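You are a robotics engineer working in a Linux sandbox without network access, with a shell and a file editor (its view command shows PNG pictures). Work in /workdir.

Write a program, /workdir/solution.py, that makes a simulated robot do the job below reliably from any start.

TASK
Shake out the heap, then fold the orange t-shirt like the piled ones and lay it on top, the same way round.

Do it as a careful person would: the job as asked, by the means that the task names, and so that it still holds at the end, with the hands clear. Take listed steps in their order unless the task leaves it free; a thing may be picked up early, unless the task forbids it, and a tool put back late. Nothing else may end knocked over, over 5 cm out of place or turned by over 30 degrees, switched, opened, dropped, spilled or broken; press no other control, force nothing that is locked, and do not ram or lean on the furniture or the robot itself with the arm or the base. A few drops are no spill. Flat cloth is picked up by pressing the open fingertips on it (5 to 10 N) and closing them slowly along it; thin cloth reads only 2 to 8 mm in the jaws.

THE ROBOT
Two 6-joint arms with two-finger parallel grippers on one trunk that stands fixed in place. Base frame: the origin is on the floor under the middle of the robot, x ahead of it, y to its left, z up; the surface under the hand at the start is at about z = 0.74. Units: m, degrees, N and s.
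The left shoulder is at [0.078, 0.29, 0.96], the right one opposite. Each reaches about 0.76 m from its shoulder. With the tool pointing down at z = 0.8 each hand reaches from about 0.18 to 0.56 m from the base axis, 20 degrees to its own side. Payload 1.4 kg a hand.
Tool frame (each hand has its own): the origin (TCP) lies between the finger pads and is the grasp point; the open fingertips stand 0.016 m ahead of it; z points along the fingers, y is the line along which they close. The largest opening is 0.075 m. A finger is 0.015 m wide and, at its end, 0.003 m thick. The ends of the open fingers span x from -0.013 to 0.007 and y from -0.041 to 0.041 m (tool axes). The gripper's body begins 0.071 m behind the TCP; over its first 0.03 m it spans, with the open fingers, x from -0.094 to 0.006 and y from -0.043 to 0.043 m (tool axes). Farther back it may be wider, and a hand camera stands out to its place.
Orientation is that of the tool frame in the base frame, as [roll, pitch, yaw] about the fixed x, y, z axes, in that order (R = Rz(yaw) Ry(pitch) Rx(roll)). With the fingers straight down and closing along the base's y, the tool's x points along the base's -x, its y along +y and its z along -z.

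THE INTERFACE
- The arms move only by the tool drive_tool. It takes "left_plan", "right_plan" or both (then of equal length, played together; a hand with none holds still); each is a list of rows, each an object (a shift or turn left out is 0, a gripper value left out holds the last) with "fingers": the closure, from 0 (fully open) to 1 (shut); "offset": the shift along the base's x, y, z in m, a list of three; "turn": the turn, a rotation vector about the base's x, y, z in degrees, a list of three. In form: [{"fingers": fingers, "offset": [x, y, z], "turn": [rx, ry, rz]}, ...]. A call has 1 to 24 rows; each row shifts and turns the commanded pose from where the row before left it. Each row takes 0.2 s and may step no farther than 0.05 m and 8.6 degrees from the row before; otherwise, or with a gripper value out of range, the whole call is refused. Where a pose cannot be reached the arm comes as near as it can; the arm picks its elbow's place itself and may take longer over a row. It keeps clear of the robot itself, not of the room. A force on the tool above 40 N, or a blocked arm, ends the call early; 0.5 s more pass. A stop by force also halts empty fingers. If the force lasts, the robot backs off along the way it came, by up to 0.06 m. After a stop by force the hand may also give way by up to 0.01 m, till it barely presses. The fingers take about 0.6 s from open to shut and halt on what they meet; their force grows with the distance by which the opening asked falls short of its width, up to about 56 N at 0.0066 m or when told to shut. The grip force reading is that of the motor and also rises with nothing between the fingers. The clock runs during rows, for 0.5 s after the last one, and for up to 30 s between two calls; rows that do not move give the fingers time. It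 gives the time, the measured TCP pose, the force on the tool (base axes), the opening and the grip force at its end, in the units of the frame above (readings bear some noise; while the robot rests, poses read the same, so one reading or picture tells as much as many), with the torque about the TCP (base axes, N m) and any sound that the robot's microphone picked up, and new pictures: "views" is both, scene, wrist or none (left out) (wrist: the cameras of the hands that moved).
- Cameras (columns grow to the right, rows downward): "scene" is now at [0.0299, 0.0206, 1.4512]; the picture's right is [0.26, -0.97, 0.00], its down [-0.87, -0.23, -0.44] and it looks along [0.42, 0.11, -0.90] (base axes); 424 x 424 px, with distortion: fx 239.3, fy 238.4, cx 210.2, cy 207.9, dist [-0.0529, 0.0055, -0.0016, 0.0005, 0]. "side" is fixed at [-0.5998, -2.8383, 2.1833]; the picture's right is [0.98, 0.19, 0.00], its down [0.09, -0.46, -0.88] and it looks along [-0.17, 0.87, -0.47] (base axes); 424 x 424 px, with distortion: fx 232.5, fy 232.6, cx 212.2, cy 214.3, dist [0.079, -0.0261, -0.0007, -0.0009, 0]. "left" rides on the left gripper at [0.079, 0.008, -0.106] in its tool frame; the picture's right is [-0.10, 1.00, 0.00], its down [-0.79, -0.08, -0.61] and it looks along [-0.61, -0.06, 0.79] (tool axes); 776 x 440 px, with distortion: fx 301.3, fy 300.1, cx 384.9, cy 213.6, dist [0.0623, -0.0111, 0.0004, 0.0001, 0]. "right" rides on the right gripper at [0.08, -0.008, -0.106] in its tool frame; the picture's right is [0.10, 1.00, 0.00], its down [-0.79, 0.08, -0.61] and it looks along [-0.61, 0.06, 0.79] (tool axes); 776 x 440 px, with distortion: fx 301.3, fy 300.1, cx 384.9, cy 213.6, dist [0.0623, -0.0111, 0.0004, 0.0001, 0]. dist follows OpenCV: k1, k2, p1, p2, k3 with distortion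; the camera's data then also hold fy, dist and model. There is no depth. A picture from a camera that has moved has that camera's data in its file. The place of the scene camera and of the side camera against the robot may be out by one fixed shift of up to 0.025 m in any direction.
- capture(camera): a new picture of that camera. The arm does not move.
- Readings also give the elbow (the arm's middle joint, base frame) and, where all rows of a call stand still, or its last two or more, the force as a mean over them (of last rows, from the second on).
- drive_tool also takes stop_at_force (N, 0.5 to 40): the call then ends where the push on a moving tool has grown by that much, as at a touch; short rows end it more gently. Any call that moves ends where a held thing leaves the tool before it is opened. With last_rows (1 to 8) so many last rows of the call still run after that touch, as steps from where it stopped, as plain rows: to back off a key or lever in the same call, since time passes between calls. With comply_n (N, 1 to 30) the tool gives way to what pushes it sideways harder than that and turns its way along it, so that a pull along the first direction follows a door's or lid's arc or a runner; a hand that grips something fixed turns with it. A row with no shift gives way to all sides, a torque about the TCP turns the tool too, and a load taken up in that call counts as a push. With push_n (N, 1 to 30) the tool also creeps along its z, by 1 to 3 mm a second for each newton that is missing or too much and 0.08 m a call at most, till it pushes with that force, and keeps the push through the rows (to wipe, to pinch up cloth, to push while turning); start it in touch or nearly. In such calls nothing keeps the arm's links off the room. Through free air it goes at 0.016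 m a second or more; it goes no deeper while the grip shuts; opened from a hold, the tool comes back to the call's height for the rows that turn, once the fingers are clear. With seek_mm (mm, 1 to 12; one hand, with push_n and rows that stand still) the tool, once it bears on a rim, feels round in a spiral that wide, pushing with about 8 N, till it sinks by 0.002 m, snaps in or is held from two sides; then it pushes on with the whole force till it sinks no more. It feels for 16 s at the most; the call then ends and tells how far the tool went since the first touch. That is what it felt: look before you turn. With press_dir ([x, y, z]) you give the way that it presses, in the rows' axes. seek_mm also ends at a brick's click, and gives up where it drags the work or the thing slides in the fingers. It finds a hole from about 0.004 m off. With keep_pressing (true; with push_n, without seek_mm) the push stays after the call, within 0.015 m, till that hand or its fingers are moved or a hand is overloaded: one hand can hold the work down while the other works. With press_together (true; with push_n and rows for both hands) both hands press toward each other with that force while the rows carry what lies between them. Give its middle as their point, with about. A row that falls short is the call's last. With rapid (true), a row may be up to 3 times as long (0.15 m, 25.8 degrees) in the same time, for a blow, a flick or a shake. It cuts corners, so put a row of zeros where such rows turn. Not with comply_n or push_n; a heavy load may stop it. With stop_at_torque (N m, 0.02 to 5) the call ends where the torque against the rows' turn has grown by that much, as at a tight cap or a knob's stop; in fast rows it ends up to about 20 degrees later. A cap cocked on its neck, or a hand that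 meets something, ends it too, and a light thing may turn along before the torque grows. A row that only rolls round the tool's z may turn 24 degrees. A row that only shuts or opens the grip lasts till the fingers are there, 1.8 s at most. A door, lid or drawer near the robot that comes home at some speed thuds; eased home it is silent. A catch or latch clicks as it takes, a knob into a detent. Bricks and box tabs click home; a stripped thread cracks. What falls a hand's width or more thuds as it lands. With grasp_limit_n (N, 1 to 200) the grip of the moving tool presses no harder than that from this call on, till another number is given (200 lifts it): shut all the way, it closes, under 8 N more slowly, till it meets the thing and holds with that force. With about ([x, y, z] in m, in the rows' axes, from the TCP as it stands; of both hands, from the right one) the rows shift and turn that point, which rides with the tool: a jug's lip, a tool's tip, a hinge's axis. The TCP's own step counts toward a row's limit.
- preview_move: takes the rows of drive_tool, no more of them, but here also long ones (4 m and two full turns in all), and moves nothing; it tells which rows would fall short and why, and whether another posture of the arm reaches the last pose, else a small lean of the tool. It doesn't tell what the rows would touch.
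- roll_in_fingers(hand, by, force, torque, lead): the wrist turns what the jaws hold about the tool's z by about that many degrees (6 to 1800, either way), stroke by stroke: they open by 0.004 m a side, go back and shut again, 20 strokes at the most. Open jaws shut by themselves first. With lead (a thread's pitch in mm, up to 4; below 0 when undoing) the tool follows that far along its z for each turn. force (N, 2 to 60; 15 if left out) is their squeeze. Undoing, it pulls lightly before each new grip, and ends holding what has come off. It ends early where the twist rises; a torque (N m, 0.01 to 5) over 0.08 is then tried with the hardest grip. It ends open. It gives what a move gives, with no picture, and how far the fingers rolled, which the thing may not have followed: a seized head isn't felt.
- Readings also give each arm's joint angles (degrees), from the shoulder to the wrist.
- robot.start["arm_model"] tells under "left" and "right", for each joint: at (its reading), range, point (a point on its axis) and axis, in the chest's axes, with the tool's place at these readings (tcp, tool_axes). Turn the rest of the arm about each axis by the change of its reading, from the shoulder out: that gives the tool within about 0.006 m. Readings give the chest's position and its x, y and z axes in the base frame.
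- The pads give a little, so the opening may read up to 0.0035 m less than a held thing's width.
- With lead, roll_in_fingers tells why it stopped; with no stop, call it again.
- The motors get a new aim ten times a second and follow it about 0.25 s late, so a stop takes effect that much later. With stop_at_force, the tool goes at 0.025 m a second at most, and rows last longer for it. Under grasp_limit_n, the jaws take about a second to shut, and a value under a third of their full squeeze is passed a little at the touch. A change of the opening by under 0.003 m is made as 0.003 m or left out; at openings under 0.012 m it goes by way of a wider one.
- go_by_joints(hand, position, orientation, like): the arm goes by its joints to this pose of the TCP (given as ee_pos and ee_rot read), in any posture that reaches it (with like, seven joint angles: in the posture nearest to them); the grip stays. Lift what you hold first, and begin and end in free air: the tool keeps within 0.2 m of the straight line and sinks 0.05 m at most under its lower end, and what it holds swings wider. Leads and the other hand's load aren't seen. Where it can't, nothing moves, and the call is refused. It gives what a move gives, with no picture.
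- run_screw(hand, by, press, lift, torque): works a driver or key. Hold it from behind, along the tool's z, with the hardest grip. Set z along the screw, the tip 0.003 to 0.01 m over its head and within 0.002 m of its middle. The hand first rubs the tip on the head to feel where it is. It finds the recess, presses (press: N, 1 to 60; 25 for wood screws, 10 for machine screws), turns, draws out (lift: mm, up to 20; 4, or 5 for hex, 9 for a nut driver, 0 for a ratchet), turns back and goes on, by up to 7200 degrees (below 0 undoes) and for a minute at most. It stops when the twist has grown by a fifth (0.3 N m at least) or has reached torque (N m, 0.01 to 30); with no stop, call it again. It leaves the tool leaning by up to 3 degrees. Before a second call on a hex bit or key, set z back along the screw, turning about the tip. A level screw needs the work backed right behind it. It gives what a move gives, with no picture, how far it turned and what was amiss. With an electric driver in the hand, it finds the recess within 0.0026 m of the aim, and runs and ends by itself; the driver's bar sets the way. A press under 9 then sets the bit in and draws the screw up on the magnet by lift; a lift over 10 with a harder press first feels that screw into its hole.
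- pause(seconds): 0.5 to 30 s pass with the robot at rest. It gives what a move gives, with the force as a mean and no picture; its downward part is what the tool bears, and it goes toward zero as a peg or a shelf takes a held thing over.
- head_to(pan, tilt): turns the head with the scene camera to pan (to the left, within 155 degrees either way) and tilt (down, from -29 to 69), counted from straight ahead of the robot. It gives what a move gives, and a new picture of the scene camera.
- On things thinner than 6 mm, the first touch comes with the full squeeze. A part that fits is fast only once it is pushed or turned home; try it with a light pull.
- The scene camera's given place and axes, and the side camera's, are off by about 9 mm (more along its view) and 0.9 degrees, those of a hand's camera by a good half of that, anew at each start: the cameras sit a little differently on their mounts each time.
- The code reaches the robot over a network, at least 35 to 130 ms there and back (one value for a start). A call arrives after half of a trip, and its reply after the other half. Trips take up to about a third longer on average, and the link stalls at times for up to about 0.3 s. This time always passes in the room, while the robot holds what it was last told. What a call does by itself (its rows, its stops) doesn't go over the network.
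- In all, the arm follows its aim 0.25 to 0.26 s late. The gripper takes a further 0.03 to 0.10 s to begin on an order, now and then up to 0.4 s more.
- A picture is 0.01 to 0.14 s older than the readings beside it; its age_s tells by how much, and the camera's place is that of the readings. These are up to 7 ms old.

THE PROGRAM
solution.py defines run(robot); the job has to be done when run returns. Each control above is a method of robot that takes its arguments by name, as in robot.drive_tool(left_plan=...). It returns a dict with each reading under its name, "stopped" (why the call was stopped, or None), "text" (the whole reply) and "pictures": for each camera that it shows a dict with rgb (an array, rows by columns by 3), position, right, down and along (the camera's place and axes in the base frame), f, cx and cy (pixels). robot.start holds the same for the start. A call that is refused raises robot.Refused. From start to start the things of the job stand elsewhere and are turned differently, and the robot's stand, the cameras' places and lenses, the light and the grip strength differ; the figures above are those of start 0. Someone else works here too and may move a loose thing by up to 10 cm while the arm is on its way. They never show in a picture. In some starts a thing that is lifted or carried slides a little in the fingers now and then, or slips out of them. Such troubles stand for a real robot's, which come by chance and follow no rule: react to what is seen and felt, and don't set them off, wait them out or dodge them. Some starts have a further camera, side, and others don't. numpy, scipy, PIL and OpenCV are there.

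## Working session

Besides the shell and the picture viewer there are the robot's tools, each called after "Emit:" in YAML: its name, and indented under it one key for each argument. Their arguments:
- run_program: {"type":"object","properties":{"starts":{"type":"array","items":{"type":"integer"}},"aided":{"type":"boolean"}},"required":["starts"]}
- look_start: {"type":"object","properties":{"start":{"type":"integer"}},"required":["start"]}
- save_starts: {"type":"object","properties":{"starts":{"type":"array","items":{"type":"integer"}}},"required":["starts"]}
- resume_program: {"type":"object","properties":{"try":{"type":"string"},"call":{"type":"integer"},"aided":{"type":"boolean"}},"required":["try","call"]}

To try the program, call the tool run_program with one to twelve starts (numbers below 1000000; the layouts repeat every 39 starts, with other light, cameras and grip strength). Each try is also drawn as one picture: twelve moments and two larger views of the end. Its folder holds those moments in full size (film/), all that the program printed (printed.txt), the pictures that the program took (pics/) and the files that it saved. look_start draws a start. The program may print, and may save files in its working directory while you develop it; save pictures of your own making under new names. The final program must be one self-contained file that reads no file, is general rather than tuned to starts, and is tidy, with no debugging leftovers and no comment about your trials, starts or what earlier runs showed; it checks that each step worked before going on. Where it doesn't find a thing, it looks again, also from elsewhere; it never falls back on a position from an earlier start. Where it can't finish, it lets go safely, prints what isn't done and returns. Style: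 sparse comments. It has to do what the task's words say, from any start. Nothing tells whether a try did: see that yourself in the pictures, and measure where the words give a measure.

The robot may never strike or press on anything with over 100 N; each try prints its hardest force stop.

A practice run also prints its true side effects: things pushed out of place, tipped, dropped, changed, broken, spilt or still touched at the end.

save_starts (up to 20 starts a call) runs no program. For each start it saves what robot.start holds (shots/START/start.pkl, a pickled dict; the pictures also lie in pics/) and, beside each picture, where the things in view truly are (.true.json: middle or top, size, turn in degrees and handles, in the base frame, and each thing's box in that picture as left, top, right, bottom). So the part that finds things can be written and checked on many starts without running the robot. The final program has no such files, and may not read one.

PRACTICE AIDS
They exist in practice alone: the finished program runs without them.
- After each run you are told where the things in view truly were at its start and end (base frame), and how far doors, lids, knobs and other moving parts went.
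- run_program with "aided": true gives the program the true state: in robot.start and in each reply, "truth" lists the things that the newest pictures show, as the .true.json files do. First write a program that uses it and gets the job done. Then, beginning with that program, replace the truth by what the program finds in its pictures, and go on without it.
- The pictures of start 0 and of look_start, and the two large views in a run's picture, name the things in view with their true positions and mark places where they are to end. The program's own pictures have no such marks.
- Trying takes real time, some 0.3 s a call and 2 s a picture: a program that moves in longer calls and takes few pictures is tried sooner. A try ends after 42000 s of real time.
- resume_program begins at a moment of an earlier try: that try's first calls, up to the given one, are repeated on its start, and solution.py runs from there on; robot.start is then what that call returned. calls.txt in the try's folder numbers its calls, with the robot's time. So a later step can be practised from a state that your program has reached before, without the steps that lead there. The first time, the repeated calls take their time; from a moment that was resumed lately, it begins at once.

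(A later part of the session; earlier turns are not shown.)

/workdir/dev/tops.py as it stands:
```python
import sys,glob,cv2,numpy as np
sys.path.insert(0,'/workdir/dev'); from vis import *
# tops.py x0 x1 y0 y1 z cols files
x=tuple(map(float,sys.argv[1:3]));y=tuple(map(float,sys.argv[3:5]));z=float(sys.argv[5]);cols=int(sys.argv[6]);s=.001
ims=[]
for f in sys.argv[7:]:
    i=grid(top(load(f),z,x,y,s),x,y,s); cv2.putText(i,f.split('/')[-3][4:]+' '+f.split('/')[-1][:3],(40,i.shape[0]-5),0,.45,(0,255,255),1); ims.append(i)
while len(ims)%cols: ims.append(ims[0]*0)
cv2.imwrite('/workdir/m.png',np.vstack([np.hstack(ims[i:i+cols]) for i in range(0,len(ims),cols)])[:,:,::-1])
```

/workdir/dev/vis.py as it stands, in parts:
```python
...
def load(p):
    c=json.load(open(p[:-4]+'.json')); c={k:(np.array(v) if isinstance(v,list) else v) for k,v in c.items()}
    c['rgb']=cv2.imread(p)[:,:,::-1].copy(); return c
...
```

```bash
cd /workdir; ls runs/014_start4 runs/014_start4/pics runs/014_start4/film; cat runs/014_start4/printed.txt; cat runs/014_start4/log.txt | cut -c1-260; cat shots/4/pics/000_scene.true.json
```

```text
runs/014_start4:
calls.txt
film
film.png
log.txt
pics
printed.txt
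solution.py

runs/014_start4/film:
00_0s.png
01_1s.png
02_15s.png
03_18s.png
04_22s.png
05_35s.png
06_38s.png
07_45s.png
08_48s.png
09_51s.png
10_60s.png
11_60s.png

runs/014_start4/pics:
000_left.json
000_left.png
000_right.json
000_right.png
000_scene.json
000_scene.png
000_side.json
000_side.png
001_scene.json
001_scene.png
008_scene.json
008_scene.png
009_scene.json
009_scene.png
010_scene.json
010_scene.png
013_scene.json
013_scene.png
018_left.json
018_left.png
018_right.json
018_right.png
018_scene.json
018_scene.png
019_left.json
019_left.png
019_right.json
019_right.png
019_scene.json
019_scene.png
020_left.json
020_left.png
020_right.json
020_right.png
020_scene.json
020_scene.png
021_left.json
021_left.png
021_right.json
021_right.png
021_scene.json
021_scene.png
022_left.json
022_left.png
022_right.json
022_right.png
022_scene.json
022_scene.png
025_left.json
025_left.png
025_right.json
025_right.png
027_scene.json
027_scene.png
turn ['stops so far: 1, the hardest at 40 N', 'stopped in row 9 (left hand): the force on the tool passed its limit at 40 N (the readings are from after the stop); the commanded pose is now the measured one']
turn stopped in row 9 (left hand): the force on the tool passed its limit at 40 N (the readings are from after the stop); the commanded pose is now the mea
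lay ["right hand out of reach, approached as far as the arm can: row 13 (row 13: the arm would meet the robot's body; short by 0.019 m and 2.0 degrees)", 'stops so far: 1, the hardest at 40 N']
   truth {'centre': [0.443, 0.145, 0.742], 'top_z': 0.749, 'own_corners': [[0.223, 0.199, 0.742], [0.327, -0.049, 0.744], [0.604, -0.015, 0.743], [0.444, 0.371, 0.743]], 'lies_open': 1.0, 'neck': [0.592, 0.206, 0.742]}
go       t=5.3 real=5 clear 0.125 
     l [0.382 0.269 0.855] z [ 0.11 -0.24 -0.97] err [ 1. -1.  5.] [ 0. -1.  0.] F [1.1, -1.5, 2.4] gap 0.075 0.0
     r [0.486 0.012 0.855] z [ 0.02  0.37 -0.93] err [-1.  1.  5.] [-0. -0. -0.] F [-7.6, -4.7, -2.2] gap 0.075 0.0
over     t=6.3 real=5 clear 0.091 
     l [0.396 0.242 0.784] z [ 0.11 -0.25 -0.96] err [ 4. -1.  7.] [-1. -1.  0.] F [-0.1, 1.0, 2.7] gap 0.045 0.2
     r [0.48  0.037 0.785] z [-0.12  0.31 -0.94] err [ 4. -2.  8.] [-0. -1. -0.] F [-5.9, -5.5, 1.3] gap 0.045 0.0
press    t=8.3 real=45 clear 0.092 
     l [0.384 0.244 0.743] z [ 0.07 -0.24 -0.97] err [ 5. -1. 12.] [-0. -1.  0.] F [-2.35, 0.27, 9.24] gap 0.0448 0.0
     r [0.472 0.034 0.744] z [-0.14  0.29 -0.94] err [ 8.  6. 28.] [ 1. -2. -0.] F [2.19, 0.75, 8.11] gap 0.045 0.7
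close    t=10.6 real=118 clear 0.098 
     l [0.391 0.244 0.743] z [ 0.1  -0.23 -0.97] err [12. -0. 11.] [-0. -2.  0.] F [0.9, -0.3, 7.4] gap 0.0026 54.9
     r [0.471 0.034 0.744] z [-0.15  0.29 -0.94] err [ 7.  6. 28.] [ 1. -1. -0.] F [-2.4, -2.3, 7.3] gap 0.0029 54.9
lift     t=13.0 real=155 clear 0.091 
     l [0.389 0.247 0.954] z [ 0.09 -0.24 -0.97] err [-1. -1. -6.] [ 0.  1. -0.] F [-0.1, -0.2, -3.2] gap 0.0026 54.8
     r [0.475 0.035 0.95 ] z [ 0.13  0.42 -0.9 ] err [ -3.   1. -10.] [-0.  2.  1.] F [6.6, 4.3, 1.3] gap 0.0029 54.9
   truth {'centre': [0.434, 0.142, 0.882], 'top_z': 0.963, 'own_corners': [[0.357, 0.253, 0.801], [0.462, 0.022, 0.801], [0.467, 0.003, 0.844], [0.352, 0.273, 0.84]], 'lies_open': 0.18, 'neck': [0.444, 0.143, 0.792]}
shake    t=15.5 real=188 clear 0.114 
     l [0.391 0.249 0.955] z [ 0.1  -0.24 -0.97] err [2. 1. 0.] [-0. -0. -0.] F [1.02, -0.83, 0.93] gap 0.0026 55.3
     r [0.475 0.037 0.951] z [ 0.12  0.48 -0.87] err [-3.  3. -4.] [-1.  1.  1.] F [5.56, 4.19, 1.75] gap 0.0029 54.7
   truth {'centre': [0.435, 0.145, 0.883], 'top_z': 0.965, 'own_corners': [[0.366, 0.26, 0.802], [0.448, 0.027, 0.803], [0.47, 0.0, 0.843], [0.357, 0.276, 0.841]], 'lies_open': 0.18, 'neck': [0.444, 0.148, 0.791]}
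['stops so far: 1, the hardest at 40 N', 'stopped in row 9 (left hand): the force on the tool passed its limit at 40 N (the readings are from after the stop); the commanded pose is now the measured one']
turn     t=18.4 real=256 clear 0.070 stopped in row 9 (left hand): the force on the tool passed its limit at 40 N (the readings are from after the stop); the commanded pose is now the measured one
     l [0.496 0.083 0.957] z [ 0.05 -0.34 -0.94] err [-51. 151.   2.] [15. 21. 19.] F [6.4, -1.9, 2.7] gap 0.0026 54.7
     r [ 0.372 -0.101  0.955] z [ 0.26  0.25 -0.93] err [43. 46. -0.] [ 4.  3. 37.] F [-4.1, -1.1, -1.9] gap 0.0029 55.0
   truth {'centre': [0.432, -0.008, 0.885], 'top_z': 0.971, 'own_corners': [[0.484, 0.113, 0.8], [0.333, -0.085, 0.812], [0.338, -0.115, 0.849], [0.497, 0.129, 0.838]], 'lies_open': 0.2, 'neck': [0.441, -0.017, 0.793]}
["right hand out of reach, approached as far as the arm can: row 13 (row 13: the arm would meet the robot's body; short by 0.019 m and 2.0 degrees)", 'stops so far: 1, the hardest at 40 N']
lay      t=22.1 real=306 clear 0.056 
     l [0.48  0.119 0.777] z [ 0.14 -0.58 -0.8 ] err [  6. -15.  20.] [ 3. -5. -1.] F [-1.7, 0.1, 1.6] gap 0.0024 54.8
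     r [0.268 0.026 0.787] z [ 0.45 -0.25 -0.85] err [ 13. -29.  30.] [ 5.  2. -0.] F [-0.4, -6.9, 0.3] gap 0.0027 54.5
   truth {'centre': [0.389, 0.025, 0.754], 'top_z': 0.799, 'own_corners': [[0.528, 0.025, 0.742], [0.302, -0.046, 0.744], [0.249, -0.032, 0.741], [0.521, 0.082, 0.741]], 'lies_open': 0.48, 'neck': [0.422, -0.064, 0.742]}
open     t=23.1 real=313 clear 0.076 
     l [0.48  0.119 0.777] z [ 0.14 -0.58 -0.8 ] err [0. 0. 0.] [0. 0. 0.] F [-0.99, -0.52, 0.99] gap 0.0264 0.0
     r [0.268 0.025 0.787] z [ 0.45 -0.26 -0.85] err [-0. -1.  0.] [-0. -0.  0.] F [0.34, -2.01, 0.49] gap 0.0267 0.1
up       t=25.1 real=322 clear 0.059 
     l [0.473 0.136 0.86 ] z [ 0.19 -0.52 -0.83] err [ -2.  -0. -11.] [ 0.  1. -0.] F [0.6, -0.8, -2.8] gap 0.0264 0.0
     r [0.253 0.027 0.873] z [ 0.45 -0.29 -0.85] err [ -2.  -6. -10.] [-2.  0.  0.] F [1.4, 2.5, -1.4] gap 0.0267 0.0
park     t=29.4 real=325 clear 0.065 
     l [0.272 0.398 0.925] z [ 0.18 -0.01 -0.98] err [ 2. -2. -5.] [-0. -0. -1.] F [-2.3, -1.0, -3.1] gap 0.0264 0.0
     r [ 0.266 -0.402  0.926] z [ 0.17 -0.03 -0.99] err [-4. -2. -4.] [-2.  0. -0.] F [-3.6, 3.1, -2.9] gap 0.0267 0.1
   truth {'centre': [0.388, 0.028, 0.749], 'top_z': 0.775, 'own_corners': [[0.53, 0.02, 0.742], [0.303, -0.045, 0.745], [0.248, -0.03, 0.741], [0.521, 0.083, 0.741]], 'lies_open': 0.53, 'neck': [0.423, -0.064, 0.742]}
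go       t=32.4 real=327 clear 0.112 
     l [0.434 0.135 0.848] z [ 0.2  -0.53 -0.82] err [-0.  4. -2.] [0. 0. 0.] F [-5.6, 1.9, -0.1] gap 0.0264 0.0
     r [ 0.495 -0.047  0.852] z [-0.16  0.39 -0.91] err [-2. -5.  2.] [-1.  1.  1.] F [-10.1, -2.9, -1.0] gap 0.0267 0.0
over     t=33.4 real=329 clear 0.053 
     l [0.446 0.104 0.777] z [ 0.2  -0.55 -0.82] err [2. 1. 0.] [-0. -0. -0.] F [-1.6, 1.3, 1.5] gap 0.0454 0.0
     r [ 0.49  -0.017  0.781] z [-0.15  0.39 -0.91] err [ 3. -4.  4.] [-0. -0.  1.] F [3.8, 0.4, 1.2] gap 0.0446 0.2
press    t=35.4 real=342 clear 0.054 
     l [0.448 0.104 0.748] z [ 0.21 -0.54 -0.82] err [ 23. -11.  27.] [-3. -4. -0.] F [-4.16, 2.12, 13.08] gap 0.0451 0.0
     r [ 0.485 -0.02   0.748] z [-0.17  0.37 -0.91] err [ 8.  6. 34.] [ 3. -0.  1.] F [-4.81, -3.32, 9.15] gap 0.0446 0.3
close    t=37.6 real=364 clear 0.060 
     l [0.456 0.102 0.748] z [ 0.23 -0.55 -0.81] err [ 31. -13.  27.] [-3. -6. -1.] F [-1.6, 1.7, 9.5] gap 0.0061 9.4
     r [ 0.483 -0.019  0.747] z [-0.18  0.38 -0.91] err [ 6.  7. 34.] [3. 1. 0.] F [-0.1, -1.3, 8.0] gap 0.0048 12.2
lift     t=40.9 real=390 clear 0.048 
     l [0.35  0.074 1.063] z [ 0.09 -0.64 -0.76] err [ 2.  1. -7.] [1. 0. 0.] F [-3.9, 1.0, -4.4] gap 0.0058 7.8
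     r [ 0.393 -0.053  1.064] z [ 0.18  0.35 -0.92] err [-1. -1. -6.] [-0.  2.  1.] F [0.2, -1.4, -0.8] gap 0.0046 11.0
   truth {'centre': [0.362, 0.018, 0.979], 'top_z': 1.078, 'own_corners': [[0.397, -0.032, 1.002], [0.409, -0.033, 0.885], [0.358, -0.014, 0.803], [0.394, 0.018, 0.953]], 'lies_open': 0.12, 'neck': [0.404, -0.067, 1.011]}
turn     t=44.8 real=418 clear 0.041 
     l [ 0.327 -0.143  1.089] z [ 0.6  -0.74 -0.31] err [ 3.  2. -1.] [ 0. -0. -0.] F [-1.0, 2.0, -0.7] gap 0.0054 5.9
     r [ 0.45  -0.117  1.089] z [ 0.34  0.37 -0.87] err [-3. -2. -1.] [-2.  0. -1.] F [-7.0, -1.7, -6.2] gap 0.0045 10.1
   truth {'centre': [0.386, -0.137, 1.002], 'top_z': 1.111, 'own_corners': [[0.439, -0.104, 1.021], [0.434, -0.095, 0.903], [0.42, -0.141, 0.833], [0.403, -0.109, 0.972]], 'lies_open': 0.1, 'neck': [0.475, -0.12, 1.045]}
lay1     t=48.1 real=443 clear 0.042 
     l [ 0.37  -0.333  0.934] z [ 0.58 -0.67 -0.46] err [ 0.  6. -2.] [ 1.  0. -0.] F [-4.3, 10.1, -1.6] gap 0.0054 6.3
     r [ 0.497 -0.313  0.94 ] z [ 0.22  0.19 -0.96] err [-1. -3.  4.] [-2. -0. -0.] F [3.4, 0.0, 2.4] gap 0.0045 9.8
   truth {'centre': [0.431, -0.314, 0.863], 'top_z': 0.959, 'own_corners': [[0.489, -0.301, 0.871], [0.482, -0.247, 0.807], [0.441, -0.211, 0.81], [0.451, -0.294, 0.821]], 'lies_open': 0.19, 'neck': [0.524, -0.308, 0.893]}
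lay2     t=51.0 real=467 clear 0.042 
     l [ 0.343 -0.223  0.831] z [ 0.57 -0.55 -0.61] err [ 2. -8. 10.] [-2. -1.  0.] F [0.9, -2.0, 0.9] gap 0.0054 6.5
     r [ 0.469 -0.188  0.827] z [ 0.05  0.17 -0.98] err [-0. -3.  6.] [-1. -0.  0.] F [0.9, 0.0, 1.7] gap 0.0045 10.1
   truth {'centre': [0.417, -0.254, 0.819], 'top_z': 0.853, 'own_corners': [[0.466, -0.225, 0.806], [0.483, -0.247, 0.806], [0.442, -0.21, 0.805], [0.45, -0.274, 0.814]], 'lies_open': 0.27, 'neck': [0.506, -0.224, 0.806]}
open     t=52.0 real=474 clear 0.042 
     l [ 0.342 -0.221  0.828] z [ 0.56 -0.55 -0.62] err [ 2. -6.  7.] [-1. -1. -0.] F [-0.59, -0.09, 1.06] gap 0.0264 0.1
     r [ 0.47  -0.188  0.827] z [ 0.05  0.17 -0.98] err [ 0. -3.  6.] [-1. -0.  0.] F [-0.09, -0.36, 1.71] gap 0.0266 0.1
out      t=54.3 real=485 clear 0.059 
     l [ 0.308 -0.18   0.916] z [ 0.55 -0.52 -0.65] err [  1.   3. -13.] [ 1.  0. -0.] F [-0.8, 0.3, -3.2] gap 0.0264 0.1
     r [ 0.462 -0.197  0.944] z [ 0.03  0.17 -0.99] err [-5. -1. -6.] [-1.  1.  0.] F [-3.5, -0.1, -2.6] gap 0.0266 0.1
go       t=57.0 real=487 clear 0.114 
     l [0.301 0.2   0.944] z [ 0.25 -0.22 -0.94] err [ 1. -0. -6.] [-0.  1.  0.] F [-1.9, -0.9, -2.6] gap 0.0264 0.0
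     r [ 0.416 -0.256  0.967] z [ 0.24  0.04 -0.97] err [-2.  0. -3.] [-1.  1. -0.] F [3.6, 1.7, 1.5] gap 0.0266 0.1
go       t=59.6 real=489 clear 0.394 
     r [ 0.199 -0.581  0.979] z [-0.02 -0.02 -1.  ] err [-1. -1. -1.] [-1.  1.  0.] F [-1.7, 4.8, -2.1] gap 0.0266 0.0
   truth {'centre': [0.416, -0.251, 0.818], 'top_z': 0.853, 'own_corners': [[0.464, -0.224, 0.807], [0.482, -0.247, 0.806], [0.442, -0.21, 0.805], [0.449, -0.274, 0.813]], 'lies_open': 0.28, 'neck': [0.506, -0.224, 0.804]}
{"time_s": 0.0, "things": [{"name": "orange baby t-shirt", "centre": [0.443, 0.145, 0.742], "corners": [[0.223, 0.199, 0.742], [0.327, -0.049, 0.744], [0.604, -0.015, 0.743], [0.444, 0.371, 0.743]], "top_z": 0.749, "own_corners": [[0.223, 0.199, 0.742], [0.327, -0.049, 0.744], [0.604, -0.015, 0.743], [0.444, 0.371, 0.743]], "lies_open": 1.0, "neck": [0.592, 0.206, 0.742], "box": [158, 148, 259, 234]}, {"name": "folded teal t-shirt", "centre": [0.42, -0.256, 0.794], "size": [0.163, 0.178, 0.02], "yaw": -77.0, "tilt": 0, "foot_top_z": [0.784, 0.804], "box": [304, 190, 356, 239]}, {"name": "folded blue t-shirt", "centre": [0.424, -0.249, 0.774], "size": [0.163, 0.178, 0.02], "yaw": -77.0, "tilt": 0, "foot_top_z": [0.762, 0.786], "box": [301, 202, 350, 241]}, {"name": "folded cream t-shirt", "centre": [0.422, -0.252, 0.754], "size": [0.163, 0.178, 0.02], "yaw": -78.0, "tilt": 0, "foot_top_z": [0.742, 0.766], "box": [300, 208, 348, 243]}, {"name": "clothes tray", "centre": [0.421, -0.255, 0.746], "size": [0.23, 0.26, 0.012], "yaw": -77.0, "tilt": 0, "foot_top_z": [0.74, 0.752], "box": [289, 185, 363, 258]}]}
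```

```bash
cd /workdir; cat > dev/cl.py <<'E'
import sys,glob,cv2,numpy as np
# cl.py dirs : end views, cropped from film + last wrist pics
rows=[]
for d in sys.argv[1:]:
    r=[]
    f=sorted(glob.glob(d+'/pics/*_right.png'))[-1]; r.append(cv2.resize(cv2.imread(f),(582,330)))
    f=sorted(glob.glob(d+'/pics/*_left.png'))[-1]; r.append(cv2.resize(cv2.imread(f),(582,330)))
    f=sorted(glob.glob(d+'/pics/*_scene.png'))[-1]; r.append(cv2.resize(cv2.imread(f)[130:290,220:380],(330,330),interpolation=cv2.INTER_CUBIC))
    rows.append(np.hstack(r))
cv2.imwrite('/workdir/m.png',np.vstack(rows))
E
python3 dev/cl.py runs/014_start4 runs/014_start43 runs/014_start82 && echo ok; python3 -c "
import cv2;print(cv2.imread('runs/014_start4/film.png').shape, cv2.imread('runs/014_start4/film/11_60s.png').shape)"
```

```text
ok
(1000, 1280, 3) (400, 640, 3)
```

View /workdir/m.png

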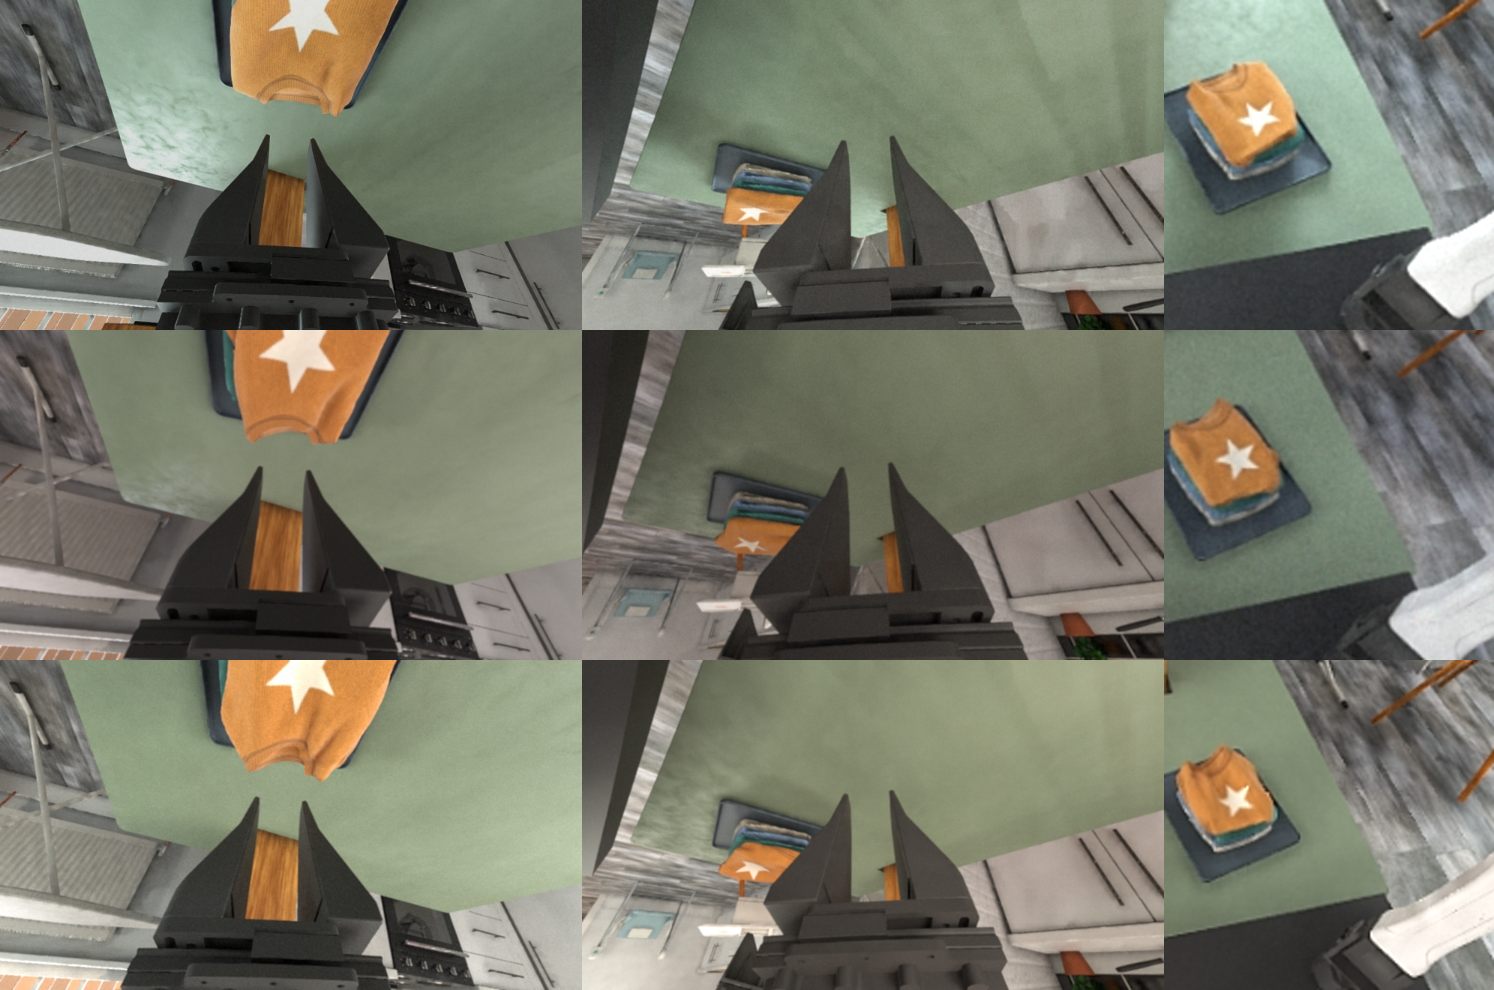

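View /workdir/runs/014_start4/film.png

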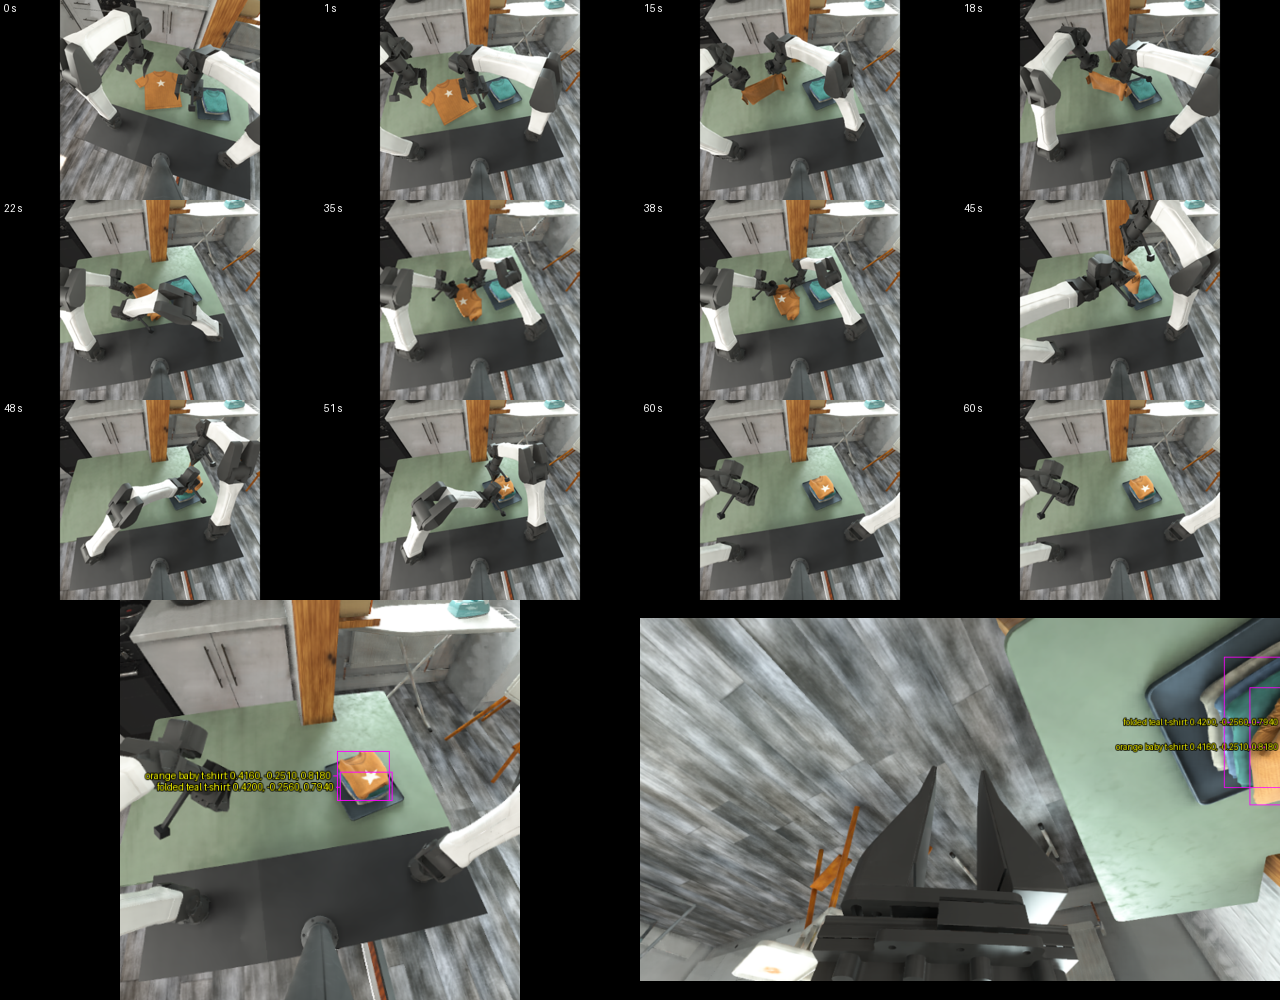

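```bash
cd /workdir; grep -h truth runs/014_start43/log.txt | tail -1;  grep -h truth runs/014_start82/log.txt | tail -1; python3 dev/tops.py .25 .6 -.42 -.08 .825 3 runs/014_start4/pics/001_scene.png runs/014_start43/pics/001_scene.png runs/014_start82/pics/001_scene.png $(for s in 4 43 82; do ls runs/014_start$s/pics/*scene.png | tail -1; done) && python3 -c "
import cv2;i=cv2.imread('m.png');cv2.imwrite('m.png',cv2.resize(i,None,fx=1.4,fy=1.4,interpolation=cv2.INTER_CUBIC))" && echo ok
```

```text
   truth {'centre': [0.421, -0.252, 0.822], 'top_z': 0.846, 'own_corners': [[0.481, -0.234, 0.814], [0.454, -0.22, 0.806], [0.453, -0.233, 0.805], [0.439, -0.261, 0.826]], 'lies_open': 0.27, 'neck': [0.508, -0.234, 0.808]}
   truth {'centre': [0.419, -0.244, 0.823], 'top_z': 0.85, 'own_corners': [[0.477, -0.19, 0.806], [0.457, -0.223, 0.806], [0.443, -0.231, 0.805], [0.457, -0.238, 0.823]], 'lies_open': 0.28, 'neck': [0.508, -0.233, 0.809]}
ok
```

View /workdir/m.png

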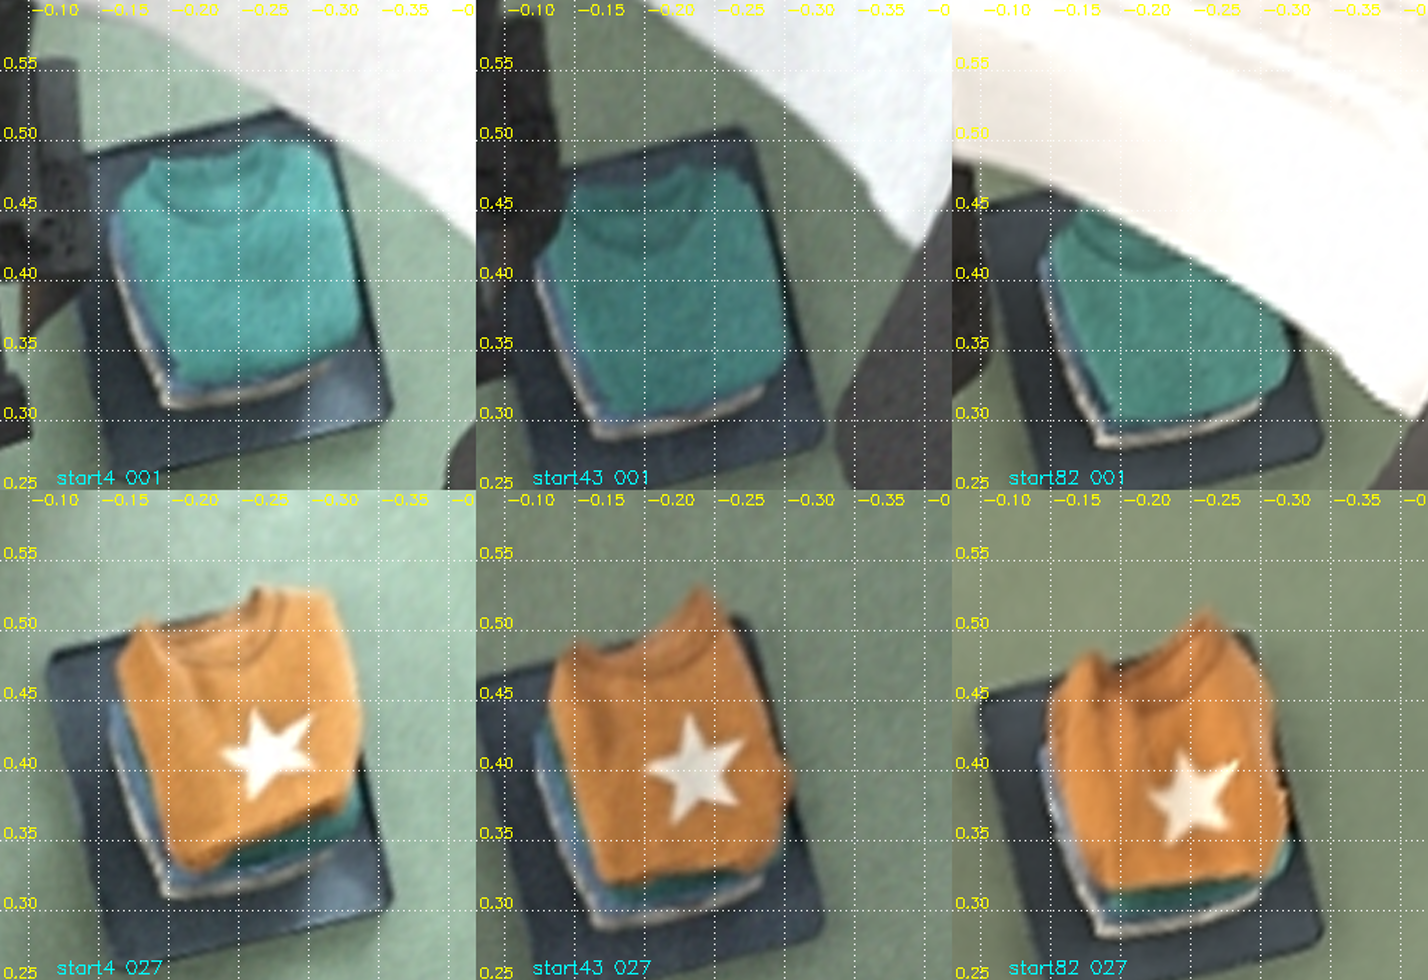

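```bash
cd /workdir; for s in 4 43 82 19 58 97; do echo $s; grep -A3 '^park' runs/014_start$s/log.txt | grep truth;  ls runs/014_start$s/pics/*scene.png | sed -n 6p; done; python3 dev/tops.py .18 .62 -.2 .25 .75 3 $(for s in 4 43 82 19 58 97; do ls runs/014_start$s/pics/*scene.png | sed -n 6p; done) && echo ok; python3 - <<'E'
import json,numpy as np
for n in range(20):
    T=json.load(open(f'/workdir/shots/{n}/pics/000_scene.true.json'))['things']
    o=[t for t in T if 'orange' in t['name']][0]; p=[t for t in T if 'teal' in t['name']][0]
    c=np.array(o['own_corners']); i=np.argsort(c[:,0])[:2]; hem=c[i].mean(0); d=np.array(o['neck'])-hem; a=np.degrees(np.arctan2(d[1],d[0]))
    pa=np.radians(p['yaw']+90); ax=np.array([np.cos(pa),np.sin(pa)]); lf=np.array([-ax[1],ax[0]])
    q=np.array(p['centre'][:2])-ax*.068-lf*.07
    ax2=d[:2]/np.linalg.norm(d[:2]); lf2=np.array([-ax2[1],ax2[0]])
    rs=hem[:2]+ax2*.305-lf2*.1; ls=hem[:2]+ax2*.305+lf2*.1
    print(n,'hem',hem[:2].round(2),'ang %4.0f'%a,'| pile',p['centre'][:2],'%4.0f'%np.degrees(pa),'turn dist %.3f'%np.linalg.norm(q-[.06,.3]),'| shoulders R %.2f L %.2f'%(np.linalg.norm(rs-[.06,-.3]),np.linalg.norm(ls-[.06,.3])))
E
grep -l "left the tool" runs/*/log.txt runs/*/printed.txt runs/*/calls.txt
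```

```text
4
   truth {'centre': [0.388, 0.028, 0.749], 'top_z': 0.775, 'own_corners': [[0.53, 0.02, 0.742], [0.303, -0.045, 0.745], [0.248, -0.03, 0.741], [0.521, 0.083, 0.741]], 'lies_open': 0.53, 'neck': [0.423, -0.064, 0.742]}
runs/014_start4/pics/013_scene.png
43
   truth {'centre': [0.385, 0.026, 0.749], 'top_z': 0.773, 'own_corners': [[0.517, 0.039, 0.742], [0.298, -0.046, 0.742], [0.264, -0.027, 0.741], [0.519, 0.072, 0.741]], 'lies_open': 0.53, 'neck': [0.416, -0.062, 0.743]}
runs/014_start43/pics/013_scene.png
82
   truth {'centre': [0.385, 0.022, 0.748], 'top_z': 0.767, 'own_corners': [[0.507, 0.016, 0.742], [0.293, -0.056, 0.741], [0.25, -0.035, 0.741], [0.518, 0.075, 0.741]], 'lies_open': 0.55, 'neck': [0.421, -0.065, 0.742]}
runs/014_start82/pics/013_scene.png
19
   truth {'centre': [0.393, 0.018, 0.75], 'top_z': 0.773, 'own_corners': [[0.529, 0.026, 0.742], [0.289, -0.066, 0.741], [0.244, -0.04, 0.741], [0.524, 0.081, 0.741]], 'lies_open': 0.5, 'neck': [0.428, -0.061, 0.742]}
runs/014_start19/pics/013_scene.png
58
   truth {'centre': [0.389, 0.019, 0.749], 'top_z': 0.768, 'own_corners': [[0.504, 0.031, 0.747], [0.292, -0.079, 0.742], [0.258, -0.049, 0.741], [0.519, 0.067, 0.741]], 'lies_open': 0.53, 'neck': [0.43, -0.063, 0.742]}
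runs/014_start58/pics/013_scene.png
97
   truth {'centre': [0.395, 0.014, 0.75], 'top_z': 0.771, 'own_corners': [[0.524, 0.019, 0.742], [0.29, -0.071, 0.743], [0.263, -0.038, 0.741], [0.522, 0.074, 0.741]], 'lies_open': 0.5, 'neck': [0.431, -0.07, 0.742]}
runs/014_start97/pics/013_scene.png
ok
0 hem [0.3  0.05] ang    9 | pile [0.426, -0.403]   -6 turn dist 0.819 | shoulders R 0.63 L 0.54
1 hem [0.32 0.03] ang    2 | pile [0.431, -0.394]   27 turn dist 0.858 | shoulders R 0.61 L 0.58
2 hem [0.32 0.18] ang    7 | pile [0.42, -0.262]   20 turn dist 0.725 | shoulders R 0.71 L 0.55
3 hem [0.23 0.16] ang   -8 | pile [0.327, -0.293]   -3 turn dist 0.688 | shoulders R 0.56 L 0.49
4 hem [0.28 0.08] ang   22 | pile [0.42, -0.256]   13 turn dist 0.710 | shoulders R 0.67 L 0.46
5 hem [0.24 0.04] ang    1 | pile [0.394, -0.364]  -22 turn dist 0.745 | shoulders R 0.54 L 0.51
6 hem [0.26 0.19] ang  -10 | pile [0.344, -0.264]    0 turn dist 0.670 | shoulders R 0.59 L 0.52
7 hem [0.28 0.02] ang   22 | pile [0.385, -0.342]   16 turn dist 0.780 | shoulders R 0.64 L 0.47
8 hem [0.3  0.18] ang    7 | pile [0.404, -0.201]   -6 turn dist 0.624 | shoulders R 0.69 L 0.53
9 hem [0.25 0.01] ang   23 | pile [0.389, -0.307]  -14 turn dist 0.703 | shoulders R 0.61 L 0.43
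10 hem [0.22 0.16] ang   10 | pile [0.368, -0.249]    1 turn dist 0.665 | shoulders R 0.64 L 0.45
11 hem [0.3  0.09] ang  -17 | pile [0.493, -0.383]    9 turn dist 0.851 | shoulders R 0.55 L 0.60
12 hem [0.26 0.32] ang  -21 | pile [0.368, -0.177]  -10 turn dist 0.581 | shoulders R 0.61 L 0.52
13 hem [0.19 0.17] ang   -9 | pile [0.324, -0.296]   27 turn dist 0.728 | shoulders R 0.53 L 0.46
14 hem [0.28 0.06] ang    2 | pile [0.372, -0.405]   26 turn dist 0.846 | shoulders R 0.60 L 0.54
15 hem [0.21 0.1 ] ang   -2 | pile [0.382, -0.28]  -21 turn dist 0.663 | shoulders R 0.53 L 0.47
16 hem [0.24 0.21] ang   -4 | pile [0.361, -0.213]  -15 turn dist 0.603 | shoulders R 0.61 L 0.49
17 hem [0.24 0.02] ang    3 | pile [0.324, -0.377]   18 turn dist 0.796 | shoulders R 0.55 L 0.51
18 hem [0.22 0.15] ang    3 | pile [0.401, -0.278]    9 turn dist 0.717 | shoulders R 0.60 L 0.46
19 hem [0.24 0.1 ] ang    8 | pile [0.409, -0.33]  -12 turn dist 0.735 | shoulders R 0.60 L 0.47
runs/013_start43/log.txt
runs/013_start43/printed.txt
```

View /workdir/m.png

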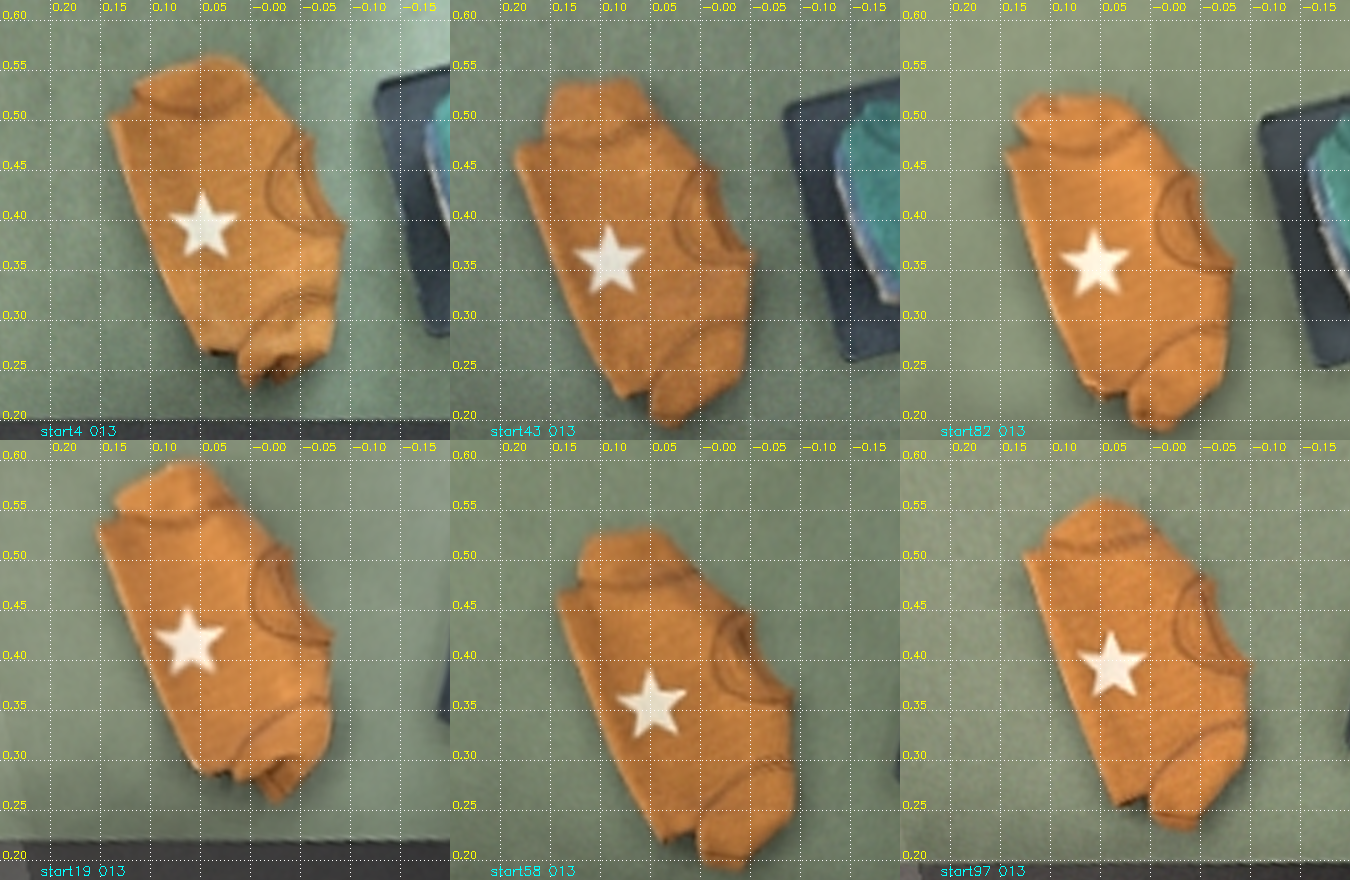

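```bash
cd /workdir; cat runs/013_start43/printed.txt | cut -c1-300; grep -n -B12 -A8 "left the tool" runs/013_start43/log.txt | cut -c1-230 | head -60; cat runs/014_start4/calls.txt | cut -c1-200 | head -12
```

```text
lay2 ["right hand out of reach, approached as far as the arm can: row 8 (row 8: the arm would meet the robot's body; short by 0.013 m and 1.0 degrees)"]
lift ['stopped in row 4 (right hand): the held thing left the tool; the commanded pose is now the measured one']
lift stopped in row 4 (right hand): the held thing left the tool; the commanded pose is now the measured one
41-go       t=30.4 real=199 clear 0.136 
42-     l [0.4   0.165 0.837] z [ 0.09 -0.57 -0.82] err [-0.  2. -3.] [-0.  0.  1.] F [-4.3, 1.1, 0.5] gap 0.0261 0.0
43-     r [ 0.421 -0.05   0.835] z [-0.07  0.43 -0.9 ] err [-9. -8. -5.] [1. 0. 1.] F [-5.8, -2.5, 0.1] gap 0.0264 0.1
44-over     t=31.4 real=199 clear 0.057 
45-     l [0.41  0.122 0.778] z [ 0.09 -0.58 -0.81] err [ 4. -1.  1.] [-1. -0.  0.] F [0.6, -0.1, 1.7] gap 0.035 0.0
46-     r [ 0.418 -0.008  0.775] z [-0.07  0.45 -0.89] err [-5. -4. -2.] [2. 0. 1.] F [-2.1, -1.7, 1.8] gap 0.0354 0.1
47-press    t=33.4 real=217 clear 0.058 
48-     l [0.406 0.124 0.746] z [ 0.08 -0.57 -0.82] err [ 15. -10.  20.] [-3. -3.  0.] F [-4.49, 1.97, 13.15] gap 0.035 0.0
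49-     r [ 0.414 -0.014  0.744] z [-0.09  0.42 -0.9 ] err [ 3.  4. 28.] [ 5. -1.  1.] F [-3.52, -4.59, 12.35] gap 0.0355 0.6
50-close    t=35.6 real=245 clear 0.064 
51-     l [0.412 0.121 0.746] z [ 0.1  -0.58 -0.81] err [ 22. -12.  20.] [-4. -4.  0.] F [-1.0, 0.7, 10.8] gap 0.0054 6.6
52-     r [ 0.406 -0.016  0.744] z [-0.12  0.43 -0.89] err [-5.  2. 28.] [5. 2. 1.] F [-3.3, -5.7, 13.8] gap 0.0 42.2
53:['stopped in row 4 (right hand): the held thing left the tool; the commanded pose is now the measured one']
54:lift     t=38.0 real=280 clear 0.058 stopped in row 4 (right hand): the held thing left the tool; the commanded pose is now the measured one
55-     l [0.405 0.124 0.82 ] z [ 0.08 -0.57 -0.82] err [  -0.   -5. -190.] [-4. 25.  1.] F [0.5, 0.0, -0.3] gap 0.003 55.2
56-     r [ 0.416 -0.011  0.817] z [-0.09  0.44 -0.9 ] err [  -9.   -2. -193.] [-3. 26.  1.] F [-0.1, 0.0, -0.2] gap 0.0 42.5
57-   truth {'centre': [0.422, 0.085, 0.761], 'top_z': 0.829, 'own_corners': [[0.287, 0.137, 0.742], [0.262, 0.038, 0.742], [0.475, 0.132, 0.762], [0.488, 0.064, 0.741]], 'lies_open': 0.48, 'neck': [0.563, 0.112, 0.742]}
58-far 0.11
59-carry    t=42.2 real=336 clear 0.067 
60-     l [ 0.508 -0.167  1.001] z [ 0.89 -0.4  -0.21] err [-3. -4.  5.] [-1.  0. -1.] F [-0.28, -0.82, 1.71] gap 0.0027 54.7
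61-     r [ 0.544 -0.303  1.002] z [ 0.77  0.6  -0.23] err [ 1. -3.  6.] [-1. -1. -0.] F [-0.64, -0.54, 1.85] gap 0.0 41.9
62-   truth {'centre': [0.516, -0.173, 0.878], 'top_z': 0.995, 'own_corners': [[0.534, -0.123, 0.849], [0.429, -0.147, 0.769], [0.519, -0.163, 0.745], [0.523, -0.172, 0.858]], 'lies_open': 0.18, 'neck': [0.575, -0.154, 0.83]}
1 1.4 s head_to
2 5.3 s drive_tool
3 6.3 s drive_tool
4 8.3 s drive_tool
5 10.6 s drive_tool
6 13.0 s drive_tool
7 15.5 s drive_tool
8 18.4 s drive_tool
9 22.1 s drive_tool
10 23.1 s drive_tool
11 25.1 s drive_tool
12 29.4 s drive_tool
```

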